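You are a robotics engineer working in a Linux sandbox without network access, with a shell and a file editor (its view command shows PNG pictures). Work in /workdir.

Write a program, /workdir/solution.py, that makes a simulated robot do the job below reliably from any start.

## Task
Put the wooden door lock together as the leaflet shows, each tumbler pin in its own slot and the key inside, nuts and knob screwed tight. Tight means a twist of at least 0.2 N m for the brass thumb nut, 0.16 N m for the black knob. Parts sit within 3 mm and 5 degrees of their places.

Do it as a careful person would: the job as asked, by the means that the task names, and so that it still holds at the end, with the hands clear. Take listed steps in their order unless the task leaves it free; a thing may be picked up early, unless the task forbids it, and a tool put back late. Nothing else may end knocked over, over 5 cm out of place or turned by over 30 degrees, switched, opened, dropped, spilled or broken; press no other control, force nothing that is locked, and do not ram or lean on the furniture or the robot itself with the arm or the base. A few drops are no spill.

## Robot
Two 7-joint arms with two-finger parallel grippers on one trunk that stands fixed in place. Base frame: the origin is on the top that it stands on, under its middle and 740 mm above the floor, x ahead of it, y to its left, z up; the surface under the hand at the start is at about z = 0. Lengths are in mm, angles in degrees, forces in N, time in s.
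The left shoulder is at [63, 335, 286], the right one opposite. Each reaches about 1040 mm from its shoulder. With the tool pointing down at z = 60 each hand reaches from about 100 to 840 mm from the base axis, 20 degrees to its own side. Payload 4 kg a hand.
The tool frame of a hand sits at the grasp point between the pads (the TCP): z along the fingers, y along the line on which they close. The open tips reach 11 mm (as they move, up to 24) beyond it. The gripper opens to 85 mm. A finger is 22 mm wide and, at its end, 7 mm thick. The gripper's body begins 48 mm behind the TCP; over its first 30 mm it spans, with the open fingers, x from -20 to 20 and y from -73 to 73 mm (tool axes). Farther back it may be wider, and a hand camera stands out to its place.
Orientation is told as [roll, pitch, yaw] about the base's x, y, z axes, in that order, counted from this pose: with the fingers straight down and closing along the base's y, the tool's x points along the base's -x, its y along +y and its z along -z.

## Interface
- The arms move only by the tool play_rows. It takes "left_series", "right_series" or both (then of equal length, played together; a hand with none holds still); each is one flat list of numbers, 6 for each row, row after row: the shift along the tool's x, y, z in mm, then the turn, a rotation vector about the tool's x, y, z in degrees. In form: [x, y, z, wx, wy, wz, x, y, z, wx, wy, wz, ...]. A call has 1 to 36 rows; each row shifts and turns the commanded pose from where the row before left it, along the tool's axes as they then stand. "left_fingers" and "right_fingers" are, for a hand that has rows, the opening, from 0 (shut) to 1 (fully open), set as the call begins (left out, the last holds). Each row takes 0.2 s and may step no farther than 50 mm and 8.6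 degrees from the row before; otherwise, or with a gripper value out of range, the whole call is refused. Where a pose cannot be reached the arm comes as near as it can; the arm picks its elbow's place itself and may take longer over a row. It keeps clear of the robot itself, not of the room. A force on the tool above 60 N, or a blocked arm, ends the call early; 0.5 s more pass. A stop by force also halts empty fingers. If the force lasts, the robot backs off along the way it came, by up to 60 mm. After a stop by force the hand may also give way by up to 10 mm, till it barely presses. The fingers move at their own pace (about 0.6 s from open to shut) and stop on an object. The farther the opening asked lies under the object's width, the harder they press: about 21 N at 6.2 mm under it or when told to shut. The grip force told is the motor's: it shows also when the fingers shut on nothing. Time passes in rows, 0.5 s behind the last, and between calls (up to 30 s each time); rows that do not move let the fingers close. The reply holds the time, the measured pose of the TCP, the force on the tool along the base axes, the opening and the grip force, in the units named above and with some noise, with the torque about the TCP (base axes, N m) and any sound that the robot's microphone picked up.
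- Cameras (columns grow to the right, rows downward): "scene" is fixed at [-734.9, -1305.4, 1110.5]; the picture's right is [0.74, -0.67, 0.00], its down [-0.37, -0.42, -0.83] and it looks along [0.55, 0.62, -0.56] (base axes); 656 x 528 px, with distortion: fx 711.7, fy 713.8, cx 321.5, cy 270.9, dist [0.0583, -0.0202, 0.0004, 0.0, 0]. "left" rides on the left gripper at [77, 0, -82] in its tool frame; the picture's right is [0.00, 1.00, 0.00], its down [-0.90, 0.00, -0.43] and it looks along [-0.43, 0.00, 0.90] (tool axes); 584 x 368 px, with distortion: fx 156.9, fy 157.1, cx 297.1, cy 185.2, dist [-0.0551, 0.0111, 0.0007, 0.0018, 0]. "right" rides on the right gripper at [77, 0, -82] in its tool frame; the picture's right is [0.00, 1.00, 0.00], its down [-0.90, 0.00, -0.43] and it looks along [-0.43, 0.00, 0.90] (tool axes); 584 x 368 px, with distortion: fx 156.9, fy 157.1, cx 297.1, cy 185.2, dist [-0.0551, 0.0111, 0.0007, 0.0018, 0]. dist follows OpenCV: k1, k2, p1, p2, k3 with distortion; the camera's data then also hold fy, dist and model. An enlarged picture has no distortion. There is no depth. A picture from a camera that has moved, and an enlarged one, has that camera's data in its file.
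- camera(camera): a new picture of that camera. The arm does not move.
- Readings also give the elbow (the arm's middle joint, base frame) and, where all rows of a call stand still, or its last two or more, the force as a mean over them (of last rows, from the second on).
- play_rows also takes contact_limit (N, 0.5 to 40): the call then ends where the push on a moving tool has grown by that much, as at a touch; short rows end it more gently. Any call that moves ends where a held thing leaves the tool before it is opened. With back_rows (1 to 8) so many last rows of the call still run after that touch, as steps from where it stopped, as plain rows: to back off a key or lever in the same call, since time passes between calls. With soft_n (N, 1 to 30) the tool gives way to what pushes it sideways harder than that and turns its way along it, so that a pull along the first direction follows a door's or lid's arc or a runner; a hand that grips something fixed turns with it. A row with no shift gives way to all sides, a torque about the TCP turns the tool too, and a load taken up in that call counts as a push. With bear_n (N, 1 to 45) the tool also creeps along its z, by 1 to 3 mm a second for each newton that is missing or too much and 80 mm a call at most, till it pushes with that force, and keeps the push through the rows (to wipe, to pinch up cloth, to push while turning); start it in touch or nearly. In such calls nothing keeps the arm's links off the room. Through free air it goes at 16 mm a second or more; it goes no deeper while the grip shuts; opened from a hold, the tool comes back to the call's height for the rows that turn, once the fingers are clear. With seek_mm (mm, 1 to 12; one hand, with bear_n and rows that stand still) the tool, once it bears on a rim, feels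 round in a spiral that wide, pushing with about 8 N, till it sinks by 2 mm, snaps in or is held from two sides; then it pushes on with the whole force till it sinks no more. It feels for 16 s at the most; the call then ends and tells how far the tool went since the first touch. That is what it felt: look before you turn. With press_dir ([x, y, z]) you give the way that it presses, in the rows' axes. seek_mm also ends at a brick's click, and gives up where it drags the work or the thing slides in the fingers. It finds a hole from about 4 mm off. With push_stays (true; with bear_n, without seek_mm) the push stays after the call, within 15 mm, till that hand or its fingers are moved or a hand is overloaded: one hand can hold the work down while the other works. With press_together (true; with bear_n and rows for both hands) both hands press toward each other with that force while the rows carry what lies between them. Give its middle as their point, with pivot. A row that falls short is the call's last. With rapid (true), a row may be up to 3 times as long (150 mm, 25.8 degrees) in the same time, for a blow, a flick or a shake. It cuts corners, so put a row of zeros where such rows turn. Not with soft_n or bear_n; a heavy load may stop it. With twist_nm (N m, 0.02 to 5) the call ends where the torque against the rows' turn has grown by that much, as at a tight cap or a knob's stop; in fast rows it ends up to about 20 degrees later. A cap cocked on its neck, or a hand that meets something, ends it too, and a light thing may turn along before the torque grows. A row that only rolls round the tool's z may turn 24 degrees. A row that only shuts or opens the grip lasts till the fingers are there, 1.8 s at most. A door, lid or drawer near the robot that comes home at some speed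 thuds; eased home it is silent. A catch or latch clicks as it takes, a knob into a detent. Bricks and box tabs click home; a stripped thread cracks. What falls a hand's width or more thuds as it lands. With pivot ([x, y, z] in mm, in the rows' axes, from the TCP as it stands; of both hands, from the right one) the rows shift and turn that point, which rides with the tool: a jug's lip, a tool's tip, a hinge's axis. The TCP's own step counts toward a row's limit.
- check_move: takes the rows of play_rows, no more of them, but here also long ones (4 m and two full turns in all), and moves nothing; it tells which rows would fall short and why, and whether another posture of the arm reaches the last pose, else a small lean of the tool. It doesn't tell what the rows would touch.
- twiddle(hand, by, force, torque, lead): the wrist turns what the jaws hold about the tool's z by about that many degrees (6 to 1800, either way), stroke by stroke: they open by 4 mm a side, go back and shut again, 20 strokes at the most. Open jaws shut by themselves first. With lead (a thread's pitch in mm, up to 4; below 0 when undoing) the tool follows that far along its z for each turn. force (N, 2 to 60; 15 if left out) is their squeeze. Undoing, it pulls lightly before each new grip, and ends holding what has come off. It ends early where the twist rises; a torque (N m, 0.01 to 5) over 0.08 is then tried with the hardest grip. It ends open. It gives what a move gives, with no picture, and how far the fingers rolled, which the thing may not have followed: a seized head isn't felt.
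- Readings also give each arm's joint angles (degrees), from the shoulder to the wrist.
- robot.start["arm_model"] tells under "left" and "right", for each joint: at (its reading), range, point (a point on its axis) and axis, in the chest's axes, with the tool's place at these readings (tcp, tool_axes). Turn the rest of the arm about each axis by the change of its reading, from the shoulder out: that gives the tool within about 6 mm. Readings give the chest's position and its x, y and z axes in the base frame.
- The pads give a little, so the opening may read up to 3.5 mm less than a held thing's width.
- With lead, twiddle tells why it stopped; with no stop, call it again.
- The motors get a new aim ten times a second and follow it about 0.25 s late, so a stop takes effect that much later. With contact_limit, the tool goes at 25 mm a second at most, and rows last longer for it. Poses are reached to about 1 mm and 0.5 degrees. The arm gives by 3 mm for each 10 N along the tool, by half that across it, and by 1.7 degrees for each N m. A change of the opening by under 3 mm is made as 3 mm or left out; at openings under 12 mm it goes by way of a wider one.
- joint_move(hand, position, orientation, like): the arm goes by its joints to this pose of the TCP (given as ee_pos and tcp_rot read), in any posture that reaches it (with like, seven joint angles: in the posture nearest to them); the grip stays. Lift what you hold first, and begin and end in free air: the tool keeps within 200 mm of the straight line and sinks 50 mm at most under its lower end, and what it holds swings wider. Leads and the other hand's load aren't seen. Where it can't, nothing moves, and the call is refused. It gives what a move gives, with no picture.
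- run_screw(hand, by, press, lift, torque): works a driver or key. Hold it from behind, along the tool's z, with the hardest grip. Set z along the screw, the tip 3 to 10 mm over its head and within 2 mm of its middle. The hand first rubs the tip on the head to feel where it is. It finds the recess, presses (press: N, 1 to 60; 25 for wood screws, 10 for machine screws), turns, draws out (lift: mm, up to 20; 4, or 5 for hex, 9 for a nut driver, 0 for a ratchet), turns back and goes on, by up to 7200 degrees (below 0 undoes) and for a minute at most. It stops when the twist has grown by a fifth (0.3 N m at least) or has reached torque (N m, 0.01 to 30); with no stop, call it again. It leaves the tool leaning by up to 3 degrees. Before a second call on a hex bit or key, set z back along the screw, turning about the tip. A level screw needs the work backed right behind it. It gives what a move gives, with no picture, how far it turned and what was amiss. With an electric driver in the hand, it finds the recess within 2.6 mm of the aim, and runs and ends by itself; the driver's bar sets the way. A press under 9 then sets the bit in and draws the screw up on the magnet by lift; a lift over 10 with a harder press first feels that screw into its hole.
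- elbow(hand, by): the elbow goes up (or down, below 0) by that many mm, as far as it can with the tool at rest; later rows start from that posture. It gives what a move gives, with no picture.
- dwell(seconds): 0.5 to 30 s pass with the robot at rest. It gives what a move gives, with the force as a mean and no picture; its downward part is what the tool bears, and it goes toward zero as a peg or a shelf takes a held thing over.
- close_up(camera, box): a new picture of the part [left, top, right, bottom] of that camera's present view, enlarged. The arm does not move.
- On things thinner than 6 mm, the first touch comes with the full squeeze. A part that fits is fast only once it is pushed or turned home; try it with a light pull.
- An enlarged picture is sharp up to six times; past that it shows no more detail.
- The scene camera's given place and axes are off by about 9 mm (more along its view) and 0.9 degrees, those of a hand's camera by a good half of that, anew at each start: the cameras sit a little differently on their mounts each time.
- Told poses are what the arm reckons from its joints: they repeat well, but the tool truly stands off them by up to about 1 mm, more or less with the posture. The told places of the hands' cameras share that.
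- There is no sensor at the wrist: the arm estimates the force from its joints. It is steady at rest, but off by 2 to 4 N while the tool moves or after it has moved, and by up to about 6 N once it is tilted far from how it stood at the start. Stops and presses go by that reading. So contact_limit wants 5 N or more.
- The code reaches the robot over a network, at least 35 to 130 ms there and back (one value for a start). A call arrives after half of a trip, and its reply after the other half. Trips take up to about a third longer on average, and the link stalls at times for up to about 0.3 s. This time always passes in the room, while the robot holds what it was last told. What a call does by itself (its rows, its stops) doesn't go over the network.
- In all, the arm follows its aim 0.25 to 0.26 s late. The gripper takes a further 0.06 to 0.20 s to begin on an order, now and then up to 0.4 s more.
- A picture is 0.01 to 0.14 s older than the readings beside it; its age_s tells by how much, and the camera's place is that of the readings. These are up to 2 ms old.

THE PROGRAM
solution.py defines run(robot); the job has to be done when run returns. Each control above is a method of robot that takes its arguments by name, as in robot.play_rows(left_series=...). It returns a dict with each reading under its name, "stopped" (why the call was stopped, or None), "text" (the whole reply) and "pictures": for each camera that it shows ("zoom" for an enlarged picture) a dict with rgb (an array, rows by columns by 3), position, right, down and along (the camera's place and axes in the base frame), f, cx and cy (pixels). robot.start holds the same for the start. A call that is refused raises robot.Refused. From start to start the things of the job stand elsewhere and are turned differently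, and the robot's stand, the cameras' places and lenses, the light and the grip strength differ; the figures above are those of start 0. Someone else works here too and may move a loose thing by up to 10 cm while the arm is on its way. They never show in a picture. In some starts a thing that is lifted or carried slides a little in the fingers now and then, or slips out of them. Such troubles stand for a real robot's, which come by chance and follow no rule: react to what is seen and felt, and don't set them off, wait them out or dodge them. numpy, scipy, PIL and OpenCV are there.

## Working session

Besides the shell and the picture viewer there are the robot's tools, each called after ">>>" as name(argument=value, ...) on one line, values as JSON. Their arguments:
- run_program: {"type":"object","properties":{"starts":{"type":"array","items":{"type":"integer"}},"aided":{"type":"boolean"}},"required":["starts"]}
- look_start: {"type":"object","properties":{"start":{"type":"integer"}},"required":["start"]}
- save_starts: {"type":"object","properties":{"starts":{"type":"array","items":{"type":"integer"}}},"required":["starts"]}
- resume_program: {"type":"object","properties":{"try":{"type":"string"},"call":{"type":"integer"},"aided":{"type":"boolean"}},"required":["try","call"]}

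Start 0 reads:
time_s: 0.0
left_ee_pos: [458.5, 36.1, 372.5]
left_tcp_rot: [0.0, 0.0, 0.0]
left_wrist_force: [0.0, 0.0, 0.0]
left_ft_torque: [0.0, 0.0, 0.0]
left_grip_width: 85.2
left_gripper_force: 0.2
left_joint angles: [31.4, 25.9, -8.8, 61.3, 3.8, 93.0, 140.9]
left_elbow: [219.0, 239.1, 665.2]
right_ee_pos: [411.8, -355.3, 275.3]
right_tcp_rot: [0.1, -0.2, -0.1]
right_wrist_force: [0.0, 0.0, 0.0]
right_ft_torque: [0.0, 0.0, 0.0]
right_grip_width: 85.2
right_gripper_force: 0.0
right_joint angles: [115.3, -42.2, 78.6, 105.3, 41.4, 86.0, 136.0]
right_elbow: [188.1, -577.1, 602.0]
chest position: [-0.0, 0.0, 285.6]
chest axes: [[1.0, 0.0, 0.0], [0.0, 1.0, 0.0], [0.0, 0.0, 1.0]]
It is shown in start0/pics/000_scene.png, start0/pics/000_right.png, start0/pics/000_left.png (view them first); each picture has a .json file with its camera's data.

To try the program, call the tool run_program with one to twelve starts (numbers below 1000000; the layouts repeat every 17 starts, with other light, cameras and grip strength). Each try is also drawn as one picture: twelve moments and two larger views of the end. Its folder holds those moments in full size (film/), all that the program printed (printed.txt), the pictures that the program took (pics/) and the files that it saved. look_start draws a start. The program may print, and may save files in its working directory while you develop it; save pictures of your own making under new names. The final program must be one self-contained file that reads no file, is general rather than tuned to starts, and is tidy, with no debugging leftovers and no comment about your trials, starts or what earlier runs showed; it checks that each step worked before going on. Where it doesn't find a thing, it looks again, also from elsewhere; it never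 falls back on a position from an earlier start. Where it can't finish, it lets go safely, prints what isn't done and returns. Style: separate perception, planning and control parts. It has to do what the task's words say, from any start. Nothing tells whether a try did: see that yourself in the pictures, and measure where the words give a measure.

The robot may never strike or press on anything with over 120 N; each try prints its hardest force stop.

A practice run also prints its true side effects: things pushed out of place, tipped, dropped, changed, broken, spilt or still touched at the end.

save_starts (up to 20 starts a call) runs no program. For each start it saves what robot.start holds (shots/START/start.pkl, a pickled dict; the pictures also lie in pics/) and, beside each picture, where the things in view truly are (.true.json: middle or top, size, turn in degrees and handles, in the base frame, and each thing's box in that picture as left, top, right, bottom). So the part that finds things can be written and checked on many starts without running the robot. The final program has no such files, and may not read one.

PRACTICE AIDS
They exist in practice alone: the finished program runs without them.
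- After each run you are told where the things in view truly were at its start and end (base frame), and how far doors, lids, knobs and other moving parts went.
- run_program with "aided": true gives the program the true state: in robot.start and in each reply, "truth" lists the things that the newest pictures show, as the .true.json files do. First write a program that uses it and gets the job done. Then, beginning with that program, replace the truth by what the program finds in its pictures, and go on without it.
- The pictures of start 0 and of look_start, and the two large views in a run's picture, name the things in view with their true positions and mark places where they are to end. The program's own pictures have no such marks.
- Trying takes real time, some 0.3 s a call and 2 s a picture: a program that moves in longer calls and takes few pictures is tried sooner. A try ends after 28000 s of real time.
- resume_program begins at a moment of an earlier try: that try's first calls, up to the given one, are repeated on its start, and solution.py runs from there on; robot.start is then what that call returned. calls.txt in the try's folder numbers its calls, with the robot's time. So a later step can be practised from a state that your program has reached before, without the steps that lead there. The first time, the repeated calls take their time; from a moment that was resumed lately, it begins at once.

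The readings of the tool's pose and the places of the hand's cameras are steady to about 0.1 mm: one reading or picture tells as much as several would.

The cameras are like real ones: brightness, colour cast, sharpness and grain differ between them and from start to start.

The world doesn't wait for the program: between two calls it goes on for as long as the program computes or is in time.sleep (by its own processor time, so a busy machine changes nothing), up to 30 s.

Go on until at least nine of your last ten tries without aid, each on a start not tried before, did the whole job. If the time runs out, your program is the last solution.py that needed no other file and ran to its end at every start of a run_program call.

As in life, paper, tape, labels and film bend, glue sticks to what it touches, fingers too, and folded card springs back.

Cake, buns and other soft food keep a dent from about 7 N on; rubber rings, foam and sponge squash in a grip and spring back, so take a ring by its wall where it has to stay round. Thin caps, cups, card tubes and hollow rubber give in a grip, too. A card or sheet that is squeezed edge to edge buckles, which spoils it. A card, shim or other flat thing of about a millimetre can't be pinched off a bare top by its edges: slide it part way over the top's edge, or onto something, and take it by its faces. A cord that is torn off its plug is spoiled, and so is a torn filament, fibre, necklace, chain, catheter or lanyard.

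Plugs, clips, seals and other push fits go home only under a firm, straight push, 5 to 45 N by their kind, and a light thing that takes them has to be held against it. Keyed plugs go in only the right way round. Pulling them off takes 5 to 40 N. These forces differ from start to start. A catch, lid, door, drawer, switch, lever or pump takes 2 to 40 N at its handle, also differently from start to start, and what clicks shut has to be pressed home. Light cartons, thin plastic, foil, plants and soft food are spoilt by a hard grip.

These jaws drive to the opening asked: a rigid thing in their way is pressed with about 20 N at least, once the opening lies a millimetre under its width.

```bash
cd /workdir; ls -laR . | head -50; cat start0/pics/*.json; nproc; free -g; python3 -c "import cv2, scipy, numpy; print(cv2.__version__, scipy.__version__, numpy.__version__)"; python3 --version; pip list 2>/dev/null
```

```text
.:
total 16
drwxr-xr-x  4 agent agent 4096 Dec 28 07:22 .
drwxr-xr-x 22 root  root  4096 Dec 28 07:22 ..
drwxr-xr-x  2 agent agent 4096 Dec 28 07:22 pics
drwxr-xr-x  3 agent agent 4096 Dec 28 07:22 start0

./pics:
total 8
drwxr-xr-x 2 agent agent 4096 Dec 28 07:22 .
drwxr-xr-x 4 agent agent 4096 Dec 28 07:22 ..

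./start0:
total 12
drwxr-xr-x 3 agent agent 4096 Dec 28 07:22 .
drwxr-xr-x 4 agent agent 4096 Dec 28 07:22 ..
drwxr-xr-x 2 agent agent 4096 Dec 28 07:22 pics

./start0/pics:
total 1200
drwxr-xr-x 2 agent agent   4096 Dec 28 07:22 .
drwxr-xr-x 3 agent agent   4096 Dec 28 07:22 ..
-rw-r--r-- 1 agent agent    265 Jan  1  1970 000_left.json
-rw-r--r-- 1 agent agent 320483 Jan  1  1970 000_left.png
-rw-r--r-- 1 agent agent    271 Jan  1  1970 000_right.json
-rw-r--r-- 1 agent agent 320721 Jan  1  1970 000_right.png
-rw-r--r-- 1 agent agent    273 Jan  1  1970 000_scene.json
-rw-r--r-- 1 agent agent 559962 Jan  1  1970 000_scene.png
{"position": [382.0, 36.9, 454.4], "right": [0.0001, 1.0, -0.0], "down": [0.9031, -0.0001, 0.4294], "along": [0.4294, -0.0, -0.9031], "f": 156.9, "cx": 297.1, "cy": 185.2, "fy": 157.1, "dist": [-0.0551, 0.0111, 0.0007, 0.0018, 0], "model": "radial", "age_s": 0.051}{"position": [335.1, -354.8, 356.7], "right": [0.0017, 1.0, 0.0016], "down": [0.9021, -0.0022, 0.4316], "along": [0.4316, 0.0007, -0.9021], "f": 156.9, "cx": 297.1, "cy": 185.2, "fy": 157.1, "dist": [-0.0551, 0.0111, 0.0007, 0.0018, 0], "model": "radial", "age_s": 0.052}{"position": [-734.9, -1305.4, 1110.5], "right": [0.7448, -0.6673, 0.0], "down": [-0.374, -0.4174, -0.8282], "along": [0.5527, 0.6168, -0.5604], "f": 711.7, "cx": 321.5, "cy": 270.9, "fy": 713.8, "dist": [0.0583, -0.0202, 0.0004, 0.0, 0], "model": "radial", "age_s": 0.025}2
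               total        used        free      shared  buff/cache   available
Mem:               3           0           3           0           0           3
Swap:              0           0           0
4.12.0 1.16.1 2.3.5
Python 3.13.15
```

View /workdir/start0/pics/000_scene.png

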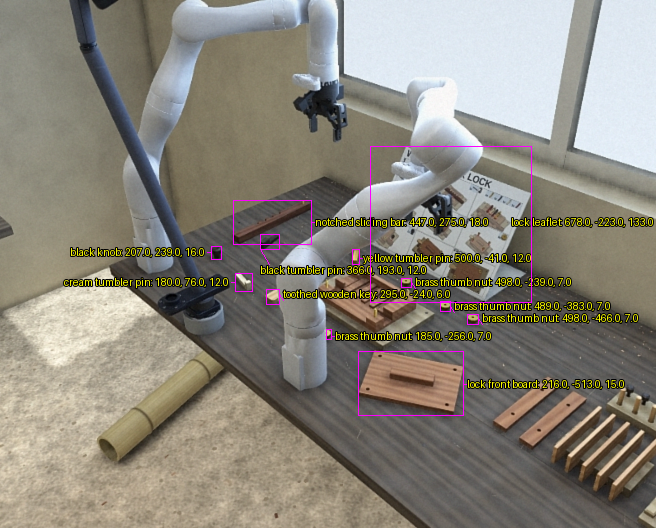

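View /workdir/start0/pics/000_left.png

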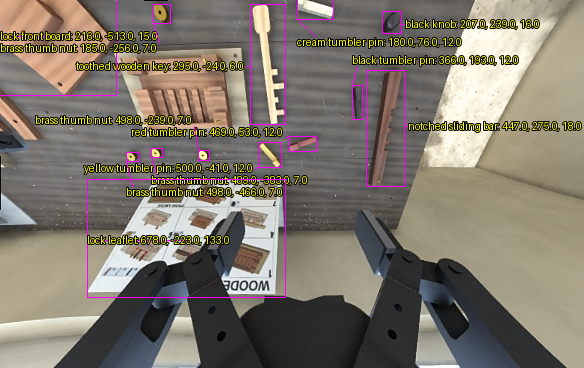

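View /workdir/start0/pics/000_right.png

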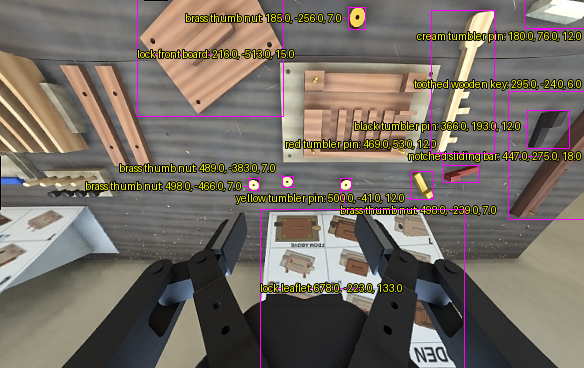

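>>> save_starts(starts=[0,1,2,3,4,5,6,7,8,9,10,11,12,13,14,15,16])

```text
shots/0: start.pkl, pics/000_scene.true.json, pics/000_right.true.json, pics/000_left.true.json
shots/1: start.pkl, pics/000_scene.true.json, pics/000_right.true.json, pics/000_left.true.json
shots/2: start.pkl, pics/000_scene.true.json, pics/000_right.true.json, pics/000_left.true.json
shots/3: start.pkl, pics/000_scene.true.json, pics/000_right.true.json, pics/000_left.true.json
shots/4: start.pkl, pics/000_scene.true.json, pics/000_right.true.json, pics/000_left.true.json
shots/5: start.pkl, pics/000_scene.true.json, pics/000_right.true.json, pics/000_left.true.json
shots/6: start.pkl, pics/000_scene.true.json, pics/000_right.true.json, pics/000_left.true.json
shots/7: start.pkl, pics/000_scene.true.json, pics/000_right.true.json, pics/000_left.true.json
shots/8: start.pkl, pics/000_scene.true.json, pics/000_right.true.json, pics/000_left.true.json
shots/9: start.pkl, pics/000_scene.true.json, pics/000_right.true.json, pics/000_left.true.json
shots/10: start.pkl, pics/000_scene.true.json, pics/000_right.true.json, pics/000_left.true.json
shots/11: start.pkl, pics/000_scene.true.json, pics/000_right.true.json, pics/000_left.true.json
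shots/12: start.pkl, pics/000_scene.true.json, pics/000_right.true.json, pics/000_left.true.json
shots/13: start.pkl, pics/000_scene.true.json, pics/000_right.true.json, pics/000_left.true.json
shots/14: start.pkl, pics/000_scene.true.json, pics/000_right.true.json, pics/000_left.true.json
shots/15: start.pkl, pics/000_scene.true.json, pics/000_right.true.json, pics/000_left.true.json
shots/16: start.pkl, pics/000_scene.true.json, pics/000_right.true.json, pics/000_left.true.json
```

```bash
cd /workdir; ls shots/0 shots/0/pics; for c in scene right left; do cat shots/0/pics/000_$c.true.json; echo; done; python3 -c "
import pickle
d=pickle.load(open('shots/0/start.pkl','rb'))
for k,v in d.items():
    if k=='pictures':
        for c,p in v.items(): print(c,{a:(b if a!='rgb' else b.shape) for a,b in p.items()})
    else: print(k,':',repr(v))
"
```

```text
shots/0:
pics
start.pkl

shots/0/pics:
000_left.json
000_left.png
000_left.true.json
000_right.json
000_right.png
000_right.true.json
000_scene.json
000_scene.png
000_scene.true.json
{"time_s": 0.0, "things": [{"name": "notched sliding bar", "centre": [447.0, 275.0, 18.0], "size": [300.0, 30.0, 35.0], "yaw": 3.0, "tilt": 0, "foot_top_z": [0.0, 35.0], "box": [233, 200, 311, 244]}, {"name": "red tumbler pin", "centre": [469.0, 53.0, 12.0], "size": [14.0, 76.0, 24.0], "yaw": -162.0, "tilt": 0, "foot_top_z": [0.0, 24.0]}, {"name": "cream tumbler pin", "centre": [180.0, 76.0, 12.0], "size": [14.0, 76.0, 24.0], "yaw": 168.0, "tilt": 0, "foot_top_z": [0.0, 24.0], "box": [235, 273, 252, 291]}, {"name": "black tumbler pin", "centre": [366.0, 193.0, 12.0], "size": [14.0, 76.0, 24.0], "yaw": 105.0, "tilt": 0, "foot_top_z": [0.0, 24.0], "box": [260, 234, 279, 249]}, {"name": "yellow tumbler pin", "centre": [500.0, -41.0, 12.0], "size":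 [14.0, 76.0, 24.0], "yaw": -51.0, "tilt": 0, "foot_top_z": [0.0, 24.0], "box": [352, 249, 359, 264]}, {"name": "toothed wooden key", "centre": [295.0, -24.0, 6.0], "size": [239.0, 52.0, 12.0], "yaw": 4.0, "tilt": 0, "foot_top_z": [0.0, 12.0], "box": [266, 289, 279, 304]}, {"name": "lock front board", "centre": [216.0, -513.0, 15.0], "size": [210.0, 150.0, 29.0], "yaw": -59.0, "tilt": 0, "foot_top_z": [0.0, 29.0], "box": [358, 351, 463, 415]}, {"name": "brass thumb nut", "centre": [489.0, -383.0, 7.0], "size": [26.0, 26.0, 14.0], "yaw": -28.0, "tilt": 0, "foot_top_z": [0.0, 14.0], "box": [440, 301, 450, 311]}, {"name": "brass thumb nut", "centre": [498.0, -466.0, 7.0], "size": [26.0, 26.0, 14.0], "yaw": -67.0, "tilt": 0, "foot_top_z": [0.0, 14.0], "box": [467, 314, 478, 324]}, {"name": "brass thumb nut", "centre": [498.0, -239.0, 7.0], "size": [26.0, 26.0, 14.0], "yaw": -20.0, "tilt": 0, "foot_top_z": [0.0, 14.0], "box": [401, 278, 411, 287]}, {"name": "brass thumb nut", "centre": [185.0, -256.0, 7.0], "size": [26.0, 26.0, 14.0], "yaw": 135.0, "tilt": 0, "foot_top_z": [0.0, 14.0], "box": [326, 329, 331, 339]}, {"name": "black knob", "centre": [207.0, 239.0, 16.0], "size": [28.0, 28.0, 32.0], "yaw": 56.0, "tilt": 0, "foot_top_z": [0.0, 32.0], "box": [211, 246, 221, 259]}, {"name": "lock leaflet", "centre": [678.0, -223.0, 133.0], "size": [420.0, 193.0, 265.0], "yaw": -89.0, "tilt": 0, "foot_top_z": [0.0, 265.0], "box": [370, 146, 531, 302]}]}
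{"time_s": 0.0, "things": [{"name": "notched sliding bar", "centre": [447.0, 275.0, 18.0], "size": [300.0, 30.0, 35.0], "yaw": 3.0, "tilt": 0, "foot_top_z": [0.0, 35.0], "box": [508, 91, 605, 219]}, {"name": "red tumbler pin", "centre": [469.0, 53.0, 12.0], "size": [14.0, 76.0, 24.0], "yaw": -162.0, "tilt": 0, "foot_top_z": [0.0, 24.0], "box": [443, 165, 479, 182]}, {"name": "cream tumbler pin", "centre": [180.0, 76.0, 12.0], "size": [14.0, 76.0, 24.0], "yaw": 168.0, "tilt": 0, "foot_top_z": [0.0, 24.0], "box": [524, -18, 599, 28]}, {"name": "black tumbler pin", "centre": [366.0, 193.0, 12.0], "size": [14.0, 76.0, 24.0], "yaw": 105.0, "tilt": 0, "foot_top_z": [0.0, 24.0], "box": [527, 110, 569, 148]}, {"name": "yellow tumbler pin", "centre": [500.0, -41.0, 12.0], "size": [14.0, 76.0, 24.0], "yaw": -51.0, "tilt": 0, "foot_top_z": [0.0, 24.0], "box": [411, 171, 433, 199]}, {"name": "toothed wooden key", "centre": [295.0, -24.0, 6.0], "size": [239.0, 52.0, 12.0], "yaw": 4.0, "tilt": 0, "foot_top_z": [0.0, 12.0], "box": [431, 10, 494, 153]}, {"name": "lock front board", "centre": [216.0, -513.0, 15.0], "size": [210.0, 150.0, 29.0], "yaw": -59.0, "tilt": 0, "foot_top_z": [0.0, 29.0], "box": [137, -2, 283, 116]}, {"name": "brass thumb nut", "centre": [489.0, -383.0, 7.0], "size": [26.0, 26.0, 14.0], "yaw": -28.0, "tilt": 0, "foot_top_z": [0.0, 14.0], "box": [282, 176, 293, 187]}, {"name": "brass thumb nut", "centre": [498.0, -466.0, 7.0], "size": [26.0, 26.0, 14.0], "yaw": -67.0, "tilt": 0, "foot_top_z": [0.0, 14.0], "box": [248, 178, 259, 190]}, {"name": "brass thumb nut", "centre": [498.0, -239.0, 7.0], "size": [26.0, 26.0, 14.0], "yaw": -20.0, "tilt": 0, "foot_top_z": [0.0, 14.0], "box": [340, 178, 351, 190]}, {"name": "brass thumb nut", "centre": [185.0, -256.0, 7.0], "size":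 [26.0, 26.0, 14.0], "yaw": 135.0, "tilt": 0, "foot_top_z": [0.0, 14.0], "box": [348, 7, 365, 29]}, {"name": "black knob", "centre": [207.0, 239.0, 16.0], "size": [28.0, 28.0, 32.0], "yaw": 56.0, "tilt": 0, "foot_top_z": [0.0, 32.0]}, {"name": "lock leaflet", "centre": [678.0, -223.0, 133.0], "size": [420.0, 193.0, 265.0], "yaw": -89.0, "tilt": 0, "foot_top_z": [0.0, 265.0], "box": [260, 209, 464, 368]}]}
{"time_s": 0.0, "things": [{"name": "notched sliding bar", "centre": [447.0, 275.0, 18.0], "size": [300.0, 30.0, 35.0], "yaw": 3.0, "tilt": 0, "foot_top_z": [0.0, 35.0], "box": [366, 70, 404, 186]}, {"name": "red tumbler pin", "centre": [469.0, 53.0, 12.0], "size": [14.0, 76.0, 24.0], "yaw": -162.0, "tilt": 0, "foot_top_z": [0.0, 24.0], "box": [289, 136, 316, 151]}, {"name": "cream tumbler pin", "centre": [180.0, 76.0, 12.0], "size": [14.0, 76.0, 24.0], "yaw": 168.0, "tilt": 0, "foot_top_z": [0.0, 24.0], "box": [297, -2, 333, 19]}, {"name": "black tumbler pin", "centre": [366.0, 193.0, 12.0], "size": [14.0, 76.0, 24.0], "yaw": 105.0, "tilt": 0, "foot_top_z": [0.0, 24.0], "box": [352, 85, 362, 119]}, {"name": "yellow tumbler pin", "centre": [500.0, -41.0, 12.0], "size": [14.0, 76.0, 24.0], "yaw": -51.0, "tilt": 0, "foot_top_z": [0.0, 24.0], "box": [259, 142, 281, 167]}, {"name": "toothed wooden key", "centre": [295.0, -24.0, 6.0], "size": [239.0, 52.0, 12.0], "yaw": 4.0, "tilt": 0, "foot_top_z": [0.0, 12.0], "box": [250, 4, 285, 124]}, {"name": "lock front board", "centre": [216.0, -513.0, 15.0], "size": [210.0, 150.0, 29.0], "yaw": -59.0, "tilt": 0, "foot_top_z": [0.0, 29.0], "box": [-25, -21, 116, 95]}, {"name": "brass thumb nut", "centre": [489.0, -383.0, 7.0], "size": [26.0, 26.0, 14.0], "yaw": -28.0, "tilt": 0, "foot_top_z": [0.0, 14.0], "box": [151, 148, 162, 157]},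 {"name": "brass thumb nut", "centre": [498.0, -466.0, 7.0], "size": [26.0, 26.0, 14.0], "yaw": -67.0, "tilt": 0, "foot_top_z": [0.0, 14.0], "box": [126, 152, 138, 161]}, {"name": "brass thumb nut", "centre": [498.0, -239.0, 7.0], "size": [26.0, 26.0, 14.0], "yaw": -20.0, "tilt": 0, "foot_top_z": [0.0, 14.0], "box": [198, 150, 209, 160]}, {"name": "brass thumb nut", "centre": [185.0, -256.0, 7.0], "size": [26.0, 26.0, 14.0], "yaw": 135.0, "tilt": 0, "foot_top_z": [0.0, 14.0], "box": [153, 4, 170, 23]}, {"name": "black knob", "centre": [207.0, 239.0, 16.0], "size": [28.0, 28.0, 32.0], "yaw": 56.0, "tilt": 0, "foot_top_z": [0.0, 32.0], "box": [382, 11, 401, 33]}, {"name": "lock leaflet", "centre": [678.0, -223.0, 133.0], "size": [420.0, 193.0, 265.0], "yaw": -89.0, "tilt": 0, "foot_top_z": [0.0, 265.0], "box": [87, 179, 285, 297]}]}
stopped : None
text : 'time_s: 0.0\nleft_ee_pos: [458.5, 36.1, 372.5]\nleft_tcp_rot: [0.0, 0.0, 0.0]\nleft_wrist_force: [0.0, 0.0, 0.0]\nleft_ft_torque: [0.0, 0.0, 0.0]\nleft_grip_width: 85.2\nleft_gripper_force: 0.2\nleft_joint angles: [31.4, 25.9, -8.8, 61.3, 3.8, 93.0, 140.9]\nleft_elbow: [219.0, 239.1, 665.2]\nright_ee_pos: [411.8, -355.3, 275.3]\nright_tcp_rot: [0.1, -0.2, -0.1]\nright_wrist_force: [0.0, 0.0, 0.0]\nright_ft_torque: [0.0, 0.0, 0.0]\nright_grip_width: 85.2\nright_gripper_force: 0.0\nright_joint angles: [115.3, -42.2, 78.6, 105.3, 41.4, 86.0, 136.0]\nright_elbow: [188.1, -577.1, 602.0]\nchest position: [-0.0, 0.0, 285.6]\nchest axes: [[1.0, 0.0, 0.0], [0.0, 1.0, 0.0], [0.0, 0.0, 1.0]]'
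time_s : 0.0
left_ee_pos : [458.5, 36.1, 372.5]
left_tcp_rot : [0.0, 0.0, 0.0]
left_wrist_force : [0.0, 0.0, 0.0]
left_ft_torque : [0.0, 0.0, 0.0]
left_grip_width : 85.2
left_gripper_force : 0.2
left_joint angles : [31.4, 25.9, -8.8, 61.3, 3.8, 93.0, 140.9]
left_elbow : [219.0, 239.1, 665.2]
right_ee_pos : [411.8, -355.3, 275.3]
right_tcp_rot : [0.1, -0.2, -0.1]
right_wrist_force : [0.0, 0.0, 0.0]
right_ft_torque : [0.0, 0.0, 0.0]
right_grip_width : 85.2
right_gripper_force : 0.0
right_joint angles : [115.3, -42.2, 78.6, 105.3, 41.4, 86.0, 136.0]
right_elbow : [188.1, -577.1, 602.0]
chest position : [-0.0, 0.0, 285.6]
chest axes : [[1.0, 0.0, 0.0], [0.0, 1.0, 0.0], [0.0, 0.0, 1.0]]
scene {'position': array([ -734.9, -1305.4,  1110.5]), 'right': array([ 0.7448, -0.6673,  0.    ]), 'down': array([-0.374 , -0.4174, -0.8282]), 'along': array([ 0.5527,  0.6168, -0.5604]), 'f': 711.7, 'cx': 321.5, 'cy': 270.9, 'fy': 713.8, 'dist': array([ 0.0583, -0.0202,  0.0004,  0.    ,  0.    ]), 'model': 'radial', 'age_s': 0.025, 'rgb': (528, 656, 3)}
right {'position': array([ 335.1, -354.8,  356.7]), 'right': array([0.0017, 1.    , 0.0016]), 'down': array([ 0.9021, -0.0022,  0.4316]), 'along': array([ 4.316e-01,  7.000e-04, -9.021e-01]), 'f': 156.9, 'cx': 297.1, 'cy': 185.2, 'fy': 157.1, 'dist': array([-0.0551,  0.0111,  0.0007,  0.0018,  0.    ]), 'model': 'radial', 'age_s': 0.052, 'rgb': (368, 584, 3)}
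left {'position': array([382. ,  36.9, 454.4]), 'right': array([ 1.e-04,  1.e+00, -0.e+00]), 'down': array([ 9.031e-01, -1.000e-04,  4.294e-01]), 'along': array([ 0.4294, -0.    , -0.9031]), 'f': 156.9, 'cx': 297.1, 'cy': 185.2, 'fy': 157.1, 'dist': array([-0.0551,  0.0111,  0.0007,  0.0018,  0.    ]), 'model': 'radial', 'age_s': 0.051, 'rgb': (368, 584, 3)}
arm_model : {'left': {'at': [31.39, 25.9, -8.79, 61.28, 3.83, 93.04, 140.88], 'range': [[-175.0, 175.0], [-126.0, 126.0], [-175.0, 175.0], [2.0, 145.0], [-175.0, 175.0], [-117.0, 117.0], [-175.0, 175.0]], 'point': [[60.0, 330.0, -128.3], [62.8, 334.6, 0.0], [144.6, 292.2, 189.3], [219.0, 239.4, 379.0], [376.4, 103.2, 390.6], [458.4, 36.4, 396.3], [458.4, 36.1, 228.8]], 'axis': [[0.0, 0.0, -1.0], [0.5208, 0.8537, 0.0], [0.3728, -0.2275, 0.8996], [0.6321, 0.772, -0.0668], [0.7749, -0.6298, 0.0537], [0.6307, 0.776, -0.0001], [0.0005, -0.0006, -1.0]], 'slides': [False, False, False, False, False, False, False], 'tcp': [458.5, 36.0, 86.8], 'tool_axes': [[-1.0, -0.0003, -0.0005], [-0.0003, 1.0, -0.0006], [0.0005, -0.0006, -1.0]]}, 'right': {'at': [115.28, -42.22, 78.57, 105.26, 41.39, 86.03, 136.01], 'range': [[-175.0, 175.0], [-126.0, 126.0], [-175.0, 175.0], [2.0, 145.0], [-175.0, 175.0], [-117.0, 117.0], [-175.0, 175.0]], 'point': [[60.0, -330.0, -128.3], [64.9, -327.7, 0.0], [131.0, -452.8, 155.8], [188.3, -577.0, 315.8], [335.0, -429.1, 306.2], [411.0, -355.7, 299.1], [411.4, -355.4, 131.7]], 'axis': [[0.0, 0.0, 1.0], [-0.9042, -0.4271, 0.0], [-0.287, 0.6076, -0.7406], [-0.4893, 0.5717, 0.6587], [-0.7189, -0.6919, 0.0664], [-0.6935, 0.7205, -0.0014], [-0.003, -0.001, 1.0]], 'slides': [False, False, False, False, False, False, False], 'tcp': [411.8, -355.3, -10.4], 'tool_axes': [[-1.0, 0.0015, -0.003], [0.0015, 1.0, 0.001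], [0.003, 0.001, -1.0]]}}
```

```bash
cd /workdir; cat > tmp1.py <<'E'
import json,glob,pickle
for s in range(17):
    T={}
    for c in ['scene','left','right']:
        d=json.load(open(f'shots/{s}/pics/000_{c}.true.json'))
        for t in d['things']:
            T[(t['name'],tuple(t['centre']))]=t
    d=pickle.load(open(f'shots/{s}/start.pkl','rb'))
    print('START',s,d['left_ee_pos'],d['left_tcp_rot'],d['right_ee_pos'],d['right_tcp_rot'],d['chest position'])
    for k,t in T.items(): print('   ',t['name'],t['centre'],t['size'],t['yaw'],t['tilt'])
E
python3 tmp1.py | head -130
python3 -c "
from PIL import Image
for c in ['scene','left','right']:
    ims=[Image.open(f'shots/{s}/pics/000_{c}.png') for s in range(17)]
    w,h=ims[0].size
    for k in range(2):
        M=Image.new('RGB',(w*3,h*3))
        for i,im in enumerate(ims[k*9:k*9+9]): M.paste(im,((i%3)*w,(i//3)*h))
        M.save(f'pics/m_{c}{k}.png')
"
```

```text
START 0 [458.5, 36.1, 372.5] [0.0, 0.0, 0.0] [411.8, -355.3, 275.3] [0.1, -0.2, -0.1] [-0.0, 0.0, 285.6]
    notched sliding bar [447.0, 275.0, 18.0] [300.0, 30.0, 35.0] 3.0 0
    red tumbler pin [469.0, 53.0, 12.0] [14.0, 76.0, 24.0] -162.0 0
    cream tumbler pin [180.0, 76.0, 12.0] [14.0, 76.0, 24.0] 168.0 0
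    black tumbler pin [366.0, 193.0, 12.0] [14.0, 76.0, 24.0] 105.0 0
    yellow tumbler pin [500.0, -41.0, 12.0] [14.0, 76.0, 24.0] -51.0 0
    toothed wooden key [295.0, -24.0, 6.0] [239.0, 52.0, 12.0] 4.0 0
    lock front board [216.0, -513.0, 15.0] [210.0, 150.0, 29.0] -59.0 0
    brass thumb nut [489.0, -383.0, 7.0] [26.0, 26.0, 14.0] -28.0 0
    brass thumb nut [498.0, -466.0, 7.0] [26.0, 26.0, 14.0] -67.0 0
    brass thumb nut [498.0, -239.0, 7.0] [26.0, 26.0, 14.0] -20.0 0
    brass thumb nut [185.0, -256.0, 7.0] [26.0, 26.0, 14.0] 135.0 0
    black knob [207.0, 239.0, 16.0] [28.0, 28.0, 32.0] 56.0 0
    lock leaflet [678.0, -223.0, 133.0] [420.0, 193.0, 265.0] -89.0 0
START 1 [481.4, 252.3, 341.2] [0.0, 0.0, 0.0] [426.2, -172.1, 355.3] [0.0, 0.0, 0.1] [-0.1, -0.1, 285.7]
    notched sliding bar [162.0, 78.0, 18.0] [300.0, 30.0, 35.0] 94.0 0
    red tumbler pin [263.0, 105.0, 12.0] [14.0, 76.0, 24.0] -95.0 0
    cream tumbler pin [80.0, -24.0, 12.0] [14.0, 76.0, 24.0] -169.0 0
    black tumbler pin [444.0, 145.0, 12.0] [14.0, 76.0, 24.0] 14.0 0
    yellow tumbler pin [249.0, 154.0, 12.0] [14.0, 76.0, 24.0] -114.0 0
    toothed wooden key [359.0, 53.0, 6.0] [239.0, 52.0, 12.0] -90.0 0
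    lock front board [933.0, -72.0, 15.0] [210.0, 150.0, 29.0] 115.0 0
    brass thumb nut [676.0, 152.0, 7.0] [26.0, 26.0, 14.0] -80.0 0
    brass thumb nut [527.0, 135.0, 7.0] [26.0, 26.0, 14.0] -27.0 0
    brass thumb nut [729.0, -200.0, 7.0] [26.0, 26.0, 14.0] -138.0 0
    brass thumb nut [782.0, -106.0, 7.0] [26.0, 26.0, 14.0] 98.0 0
    black knob [72.0, 122.0, 16.0] [28.0, 28.0, 32.0] -59.0 0
    lock leaflet [481.0, 313.0, 133.0] [420.0, 193.0, 265.0] 1.0 0
START 2 [422.8, 179.9, 360.6] [0.0, 0.1, 0.0] [403.7, -220.7, 357.5] [0.0, -0.1, -0.1] [0.2, 0.0, 285.7]
    notched sliding bar [314.0, 310.0, 18.0] [300.0, 30.0, 35.0] 9.0 0
    red tumbler pin [149.0, 159.0, 12.0] [14.0, 76.0, 24.0] -31.0 0
    cream tumbler pin [620.0, 153.0, 12.0] [14.0, 76.0, 24.0] -77.0 0
    black tumbler pin [488.0, 154.0, 12.0] [14.0, 76.0, 24.0] 78.0 0
    yellow tumbler pin [490.0, 404.0, 12.0] [14.0, 76.0, 24.0] 32.0 0
    toothed wooden key [274.0, 70.0, 6.0] [239.0, 52.0, 12.0] -4.0 0
    lock front board [336.0, -428.0, 15.0] [210.0, 150.0, 29.0] -82.0 0
    brass thumb nut [470.0, 41.0, 7.0] [26.0, 26.0, 14.0] -116.0 0
    brass thumb nut [520.0, -258.0, 7.0] [26.0, 26.0, 14.0] -102.0 0
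    brass thumb nut [492.0, -34.0, 7.0] [26.0, 26.0, 14.0] 32.0 0
    brass thumb nut [557.0, -438.0, 7.0] [26.0, 26.0, 14.0] 117.0 0
    black knob [420.0, 209.0, 16.0] [28.0, 28.0, 32.0] 146.0 0
    lock leaflet [659.0, -113.0, 133.0] [420.0, 193.0, 265.0] -90.0 0
START 3 [439.7, 134.0, 320.2] [0.0, 0.0, 0.0] [433.8, -151.6, 269.9] [0.1, 0.0, 0.0] [0.1, 0.1, 285.9]
    notched sliding bar [427.0, 316.0, 18.0] [300.0, 30.0, 35.0] -1.0 0
    red tumbler pin [156.0, 236.0, 12.0] [14.0, 76.0, 24.0] 22.0 0
    cream tumbler pin [584.0, 196.0, 12.0] [14.0, 76.0, 24.0] 136.0 0
    black tumbler pin [409.0, 368.0, 12.0] [14.0, 76.0, 24.0] 102.0 0
    yellow tumbler pin [304.0, 167.0, 12.0] [14.0, 76.0, 24.0] 57.0 0
    toothed wooden key [251.0, 60.0, 6.0] [239.0, 52.0, 12.0] -2.0 0
    lock front board [388.0, -462.0, 15.0] [210.0, 150.0, 29.0] -53.0 0
    brass thumb nut [493.0, -201.0, 7.0] [26.0, 26.0, 14.0] -48.0 0
    brass thumb nut [222.0, -182.0, 7.0] [26.0, 26.0, 14.0] 26.0 0
    brass thumb nut [509.0, -145.0, 7.0] [26.0, 26.0, 14.0] 81.0 0
    brass thumb nut [559.0, -388.0, 7.0] [26.0, 26.0, 14.0] -132.0 0
    black knob [234.0, 347.0, 16.0] [28.0, 28.0, 32.0] 136.0 0
    lock leaflet [657.0, -104.0, 133.0] [420.0, 193.0, 265.0] -91.0 0
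START 4 [515.7, 356.8, 300.1] [0.0, 0.0, 0.0] [449.2, -99.4, 273.9] [0.0, 0.0, 0.0] [-0.1, 0.2, 285.7]
    notched sliding bar [166.0, 153.0, 18.0] [300.0, 30.0, 35.0] 77.0 0
    red tumbler pin [-10.0, -91.0, 12.0] [14.0, 76.0, 24.0] 52.0 0
    cream tumbler pin [-108.0, -76.0, 12.0] [14.0, 76.0, 24.0] -15.0 0
    black tumbler pin [308.0, 169.0, 12.0] [14.0, 76.0, 24.0] 101.0 0
    yellow tumbler pin [247.0, -208.0, 12.0] [14.0, 76.0, 24.0] 42.0 0
    toothed wooden key [269.0, -26.0, 6.0] [239.0, 52.0, 12.0] 92.0 0
    lock front board [800.0, -49.0, 15.0] [210.0, 150.0, 29.0] -125.0 0
    brass thumb nut [448.0, 138.0, 7.0] [26.0, 26.0, 14.0] 86.0 0
    brass thumb nut [346.0, 112.0, 7.0] [26.0, 26.0, 14.0] 141.0 0
    brass thumb nut [790.0, 133.0, 7.0] [26.0, 26.0, 14.0] 99.0 0
    brass thumb nut [508.0, 165.0, 7.0] [26.0, 26.0, 14.0] 54.0 0
    black knob [134.0, -112.0, 16.0] [28.0, 28.0, 32.0] -133.0 0
    lock leaflet [478.0, 331.0, 133.0] [420.0, 193.0, 265.0] 0.0 0
START 5 [423.5, 178.4, 323.6] [0.0, 0.0, 0.1] [434.8, -148.3, 296.4] [-0.1, 0.0, 0.1] [0.0, 0.0, 285.8]
    notched sliding bar [149.0, 89.0, 18.0] [300.0, 30.0, 35.0] 90.0 0
    red tumbler pin [299.0, 38.0, 12.0] [14.0, 76.0, 24.0] -176.0 0
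    cream tumbler pin [222.0, -42.0, 12.0] [14.0, 76.0, 24.0] -23.0 0
    black tumbler pin [384.0, -185.0, 12.0] [14.0, 76.0, 24.0] 50.0 0
    yellow tumbler pin [296.0, 134.0, 12.0] [14.0, 76.0, 24.0] -24.0 0
    toothed wooden key [379.0, 18.0, 6.0] [239.0, 52.0, 12.0] 99.0 0
    lock front board [926.0, -121.0, 15.0] [210.0, 150.0, 29.0] -6.0 0
    brass thumb nut [625.0, 109.0, 7.0] [26.0, 26.0, 14.0] -5.0 0
    brass thumb nut [896.0, 214.0, 7.0] [26.0, 26.0, 14.0] -31.0 0
    brass thumb nut [559.0, 143.0, 7.0] [26.0, 26.0, 14.0] -66.0 0
    brass thumb nut [638.0, -153.0, 7.0] [26.0, 26.0, 14.0] 159.0 0
    black knob [-12.0, 121.0, 16.0] [28.0, 28.0, 32.0] 67.0 0
    lock leaflet [557.0, 312.0, 133.0] [420.0, 193.0, 265.0] -2.0 0
START 6 [418.2, 190.6, 360.9] [0.0, 0.0, 0.0] [361.4, -104.6, 356.6] [0.0, -0.1, 0.1] [0.0, -0.1, 285.8]
    notched sliding bar [122.0, -57.0, 18.0] [300.0, 30.0, 35.0] 81.0 0
    red tumbler pin [283.0, -210.0, 12.0] [14.0, 76.0, 24.0] -94.0 0
    cream tumbler pin [302.0, -44.0, 12.0] [14.0, 76.0, 24.0] 32.0 0
    black tumbler pin [281.0, 117.0, 12.0] [14.0, 76.0, 24.0] -79.0 0
    yellow tumbler pin [215.0, 85.0, 12.0] [14.0, 76.0, 24.0] -179.0 0
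    toothed wooden key [393.0, -12.0, 6.0] [239.0, 52.0, 12.0] 102.0 0
    lock front board [918.0, -53.0, 15.0] [210.0, 150.0, 29.0] -75.0 0
    brass thumb nut [769.0, 313.0, 7.0] [26.0, 26.0, 14.0] -39.0 0
    brass thumb nut [527.0, 144.0, 7.0] [26.0, 26.0, 14.0] -3.0 0
    brass thumb nut [737.0, 174.0, 7.0] [26.0, 26.0, 14.0] -134.0 0
    brass thumb nut [615.0, 147.0, 7.0] [26.0, 26.0, 14.0] -123.0 0
    black knob [158.0, 190.0, 16.0] [28.0, 28.0, 32.0] 147.0 0
    lock leaflet [481.0, 309.0, 133.0] [420.0, 193.0, 265.0] 1.0 0
START 7 [458.1, -39.5, 377.0] [0.0, 0.0, 0.0] [443.4, -506.3, 311.4] [0.0, 0.1, 0.0] [0.2, 0.0, 285.8]
    notched sliding bar [375.0, 155.0, 18.0] [300.0, 30.0, 35.0] 0.0 0
    red tumbler pin [513.0, -111.0, 12.0] [14.0, 76.0, 24.0] -161.0 0
    cream tumbler pin [352.0, 345.0, 12.0] [14.0, 76.0, 24.0] 63.0 0
    black tumbler pin [357.0, 246.0, 12.0] [14.0, 76.0, 24.0] 85.0 0
    yellow tumbler pin [201.0, -73.0, 12.0] [14.0, 76.0, 24.0] -105.0 0
    toothed wooden key [284.0, 89.0, 6.0] [239.0, 52.0, 12.0] -4.0 0
    lock front board [326.0, -588.0, 15.0] [210.0, 150.0, 29.0] 170.0 0
    brass thumb nut [499.0, -327.0, 7.0] [26.0, 26.0, 14.0] -19.0 0
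    brass thumb nut [476.0, -263.0, 7.0] [26.0, 26.0, 14.0] -178.0 0
    brass thumb nut [571.0, -494.0, 7.0] [26.0, 26.0, 14.0] 99.0 0
    brass thumb nut [558.0, -440.0, 7.0] [26.0, 26.0, 14.0] 49.0 0
    black knob [574.0, 200.0, 16.0] [28.0, 28.0, 32.0] 150.0 0
    lock leaflet [663.0, -160.0, 133.0] [420.0, 193.0, 265.0] -87.0 0
    cover bead [345.0, -731.0, 6.0] [200.0, 32.0, 12.0] 0.0 0
    cover bead [345.0, -795.0, 6.0] [200.0, 32.0, 12.0] 0.0 0
START 8 [416.2, 196.8, 342.4] [-0.1, 0.1, 0.3] [440.6, -132.0, 281.0] [0.0, 0.1, -0.1] [0.0, 0.0, 285.8]
    notched sliding bar [136.0, 51.0, 18.0] [300.0, 30.0, 35.0] 91.0 0
    red tumbler pin [411.0, 80.0, 12.0] [14.0, 76.0, 24.0] 175.0 0
    cream tumbler pin [321.0, 107.0, 12.0] [14.0, 76.0, 24.0] -114.0 0
    black tumbler pin [354.0, 3.0, 12.0] [14.0, 76.0, 24.0] -106.0 0
    yellow tumbler pin [218.0, 45.0, 12.0] [14.0, 76.0, 24.0] 178.0 0
    toothed wooden key [398.0, -163.0, 6.0] [239.0, 52.0, 12.0] -70.0 0
    lock front board [928.0, -18.0, 15.0] [210.0, 150.0, 29.0] -5.0 0
    brass thumb nut [762.0, 223.0, 7.0] [26.0, 26.0, 14.0] -66.0 0
    brass thumb nut [476.0, 145.0, 7.0] [26.0, 26.0, 14.0] 28.0 0
    brass thumb nut [849.0, 173.0, 7.0] [26.0, 26.0, 14.0] -128.0 0
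    brass thumb nut [712.0, -181.0, 7.0] [26.0, 26.0, 14.0] 176.0 0
    black knob [168.0, -133.0, 16.0] [28.0, 28.0, 32.0] 79.0 0
    lock leaflet [516.0, 324.0, 133.0] [420.0, 193.0, 265.0] -2.0 0
START 9 [514.5, 175.0, 267.4] [0.0, 0.0, 0.0] [477.3, -260.5, 270.9] [0.0, 0.0, -0.1] [-0.0, -0.1, 285.8]
    notched sliding bar [360.0, 271.0, 18.0] [300.0, 30.0, 35.0] -1.0 0Exception ignored on flushing sys.stdout:
BrokenPipeError: [Errno 32] Broken pipe
```

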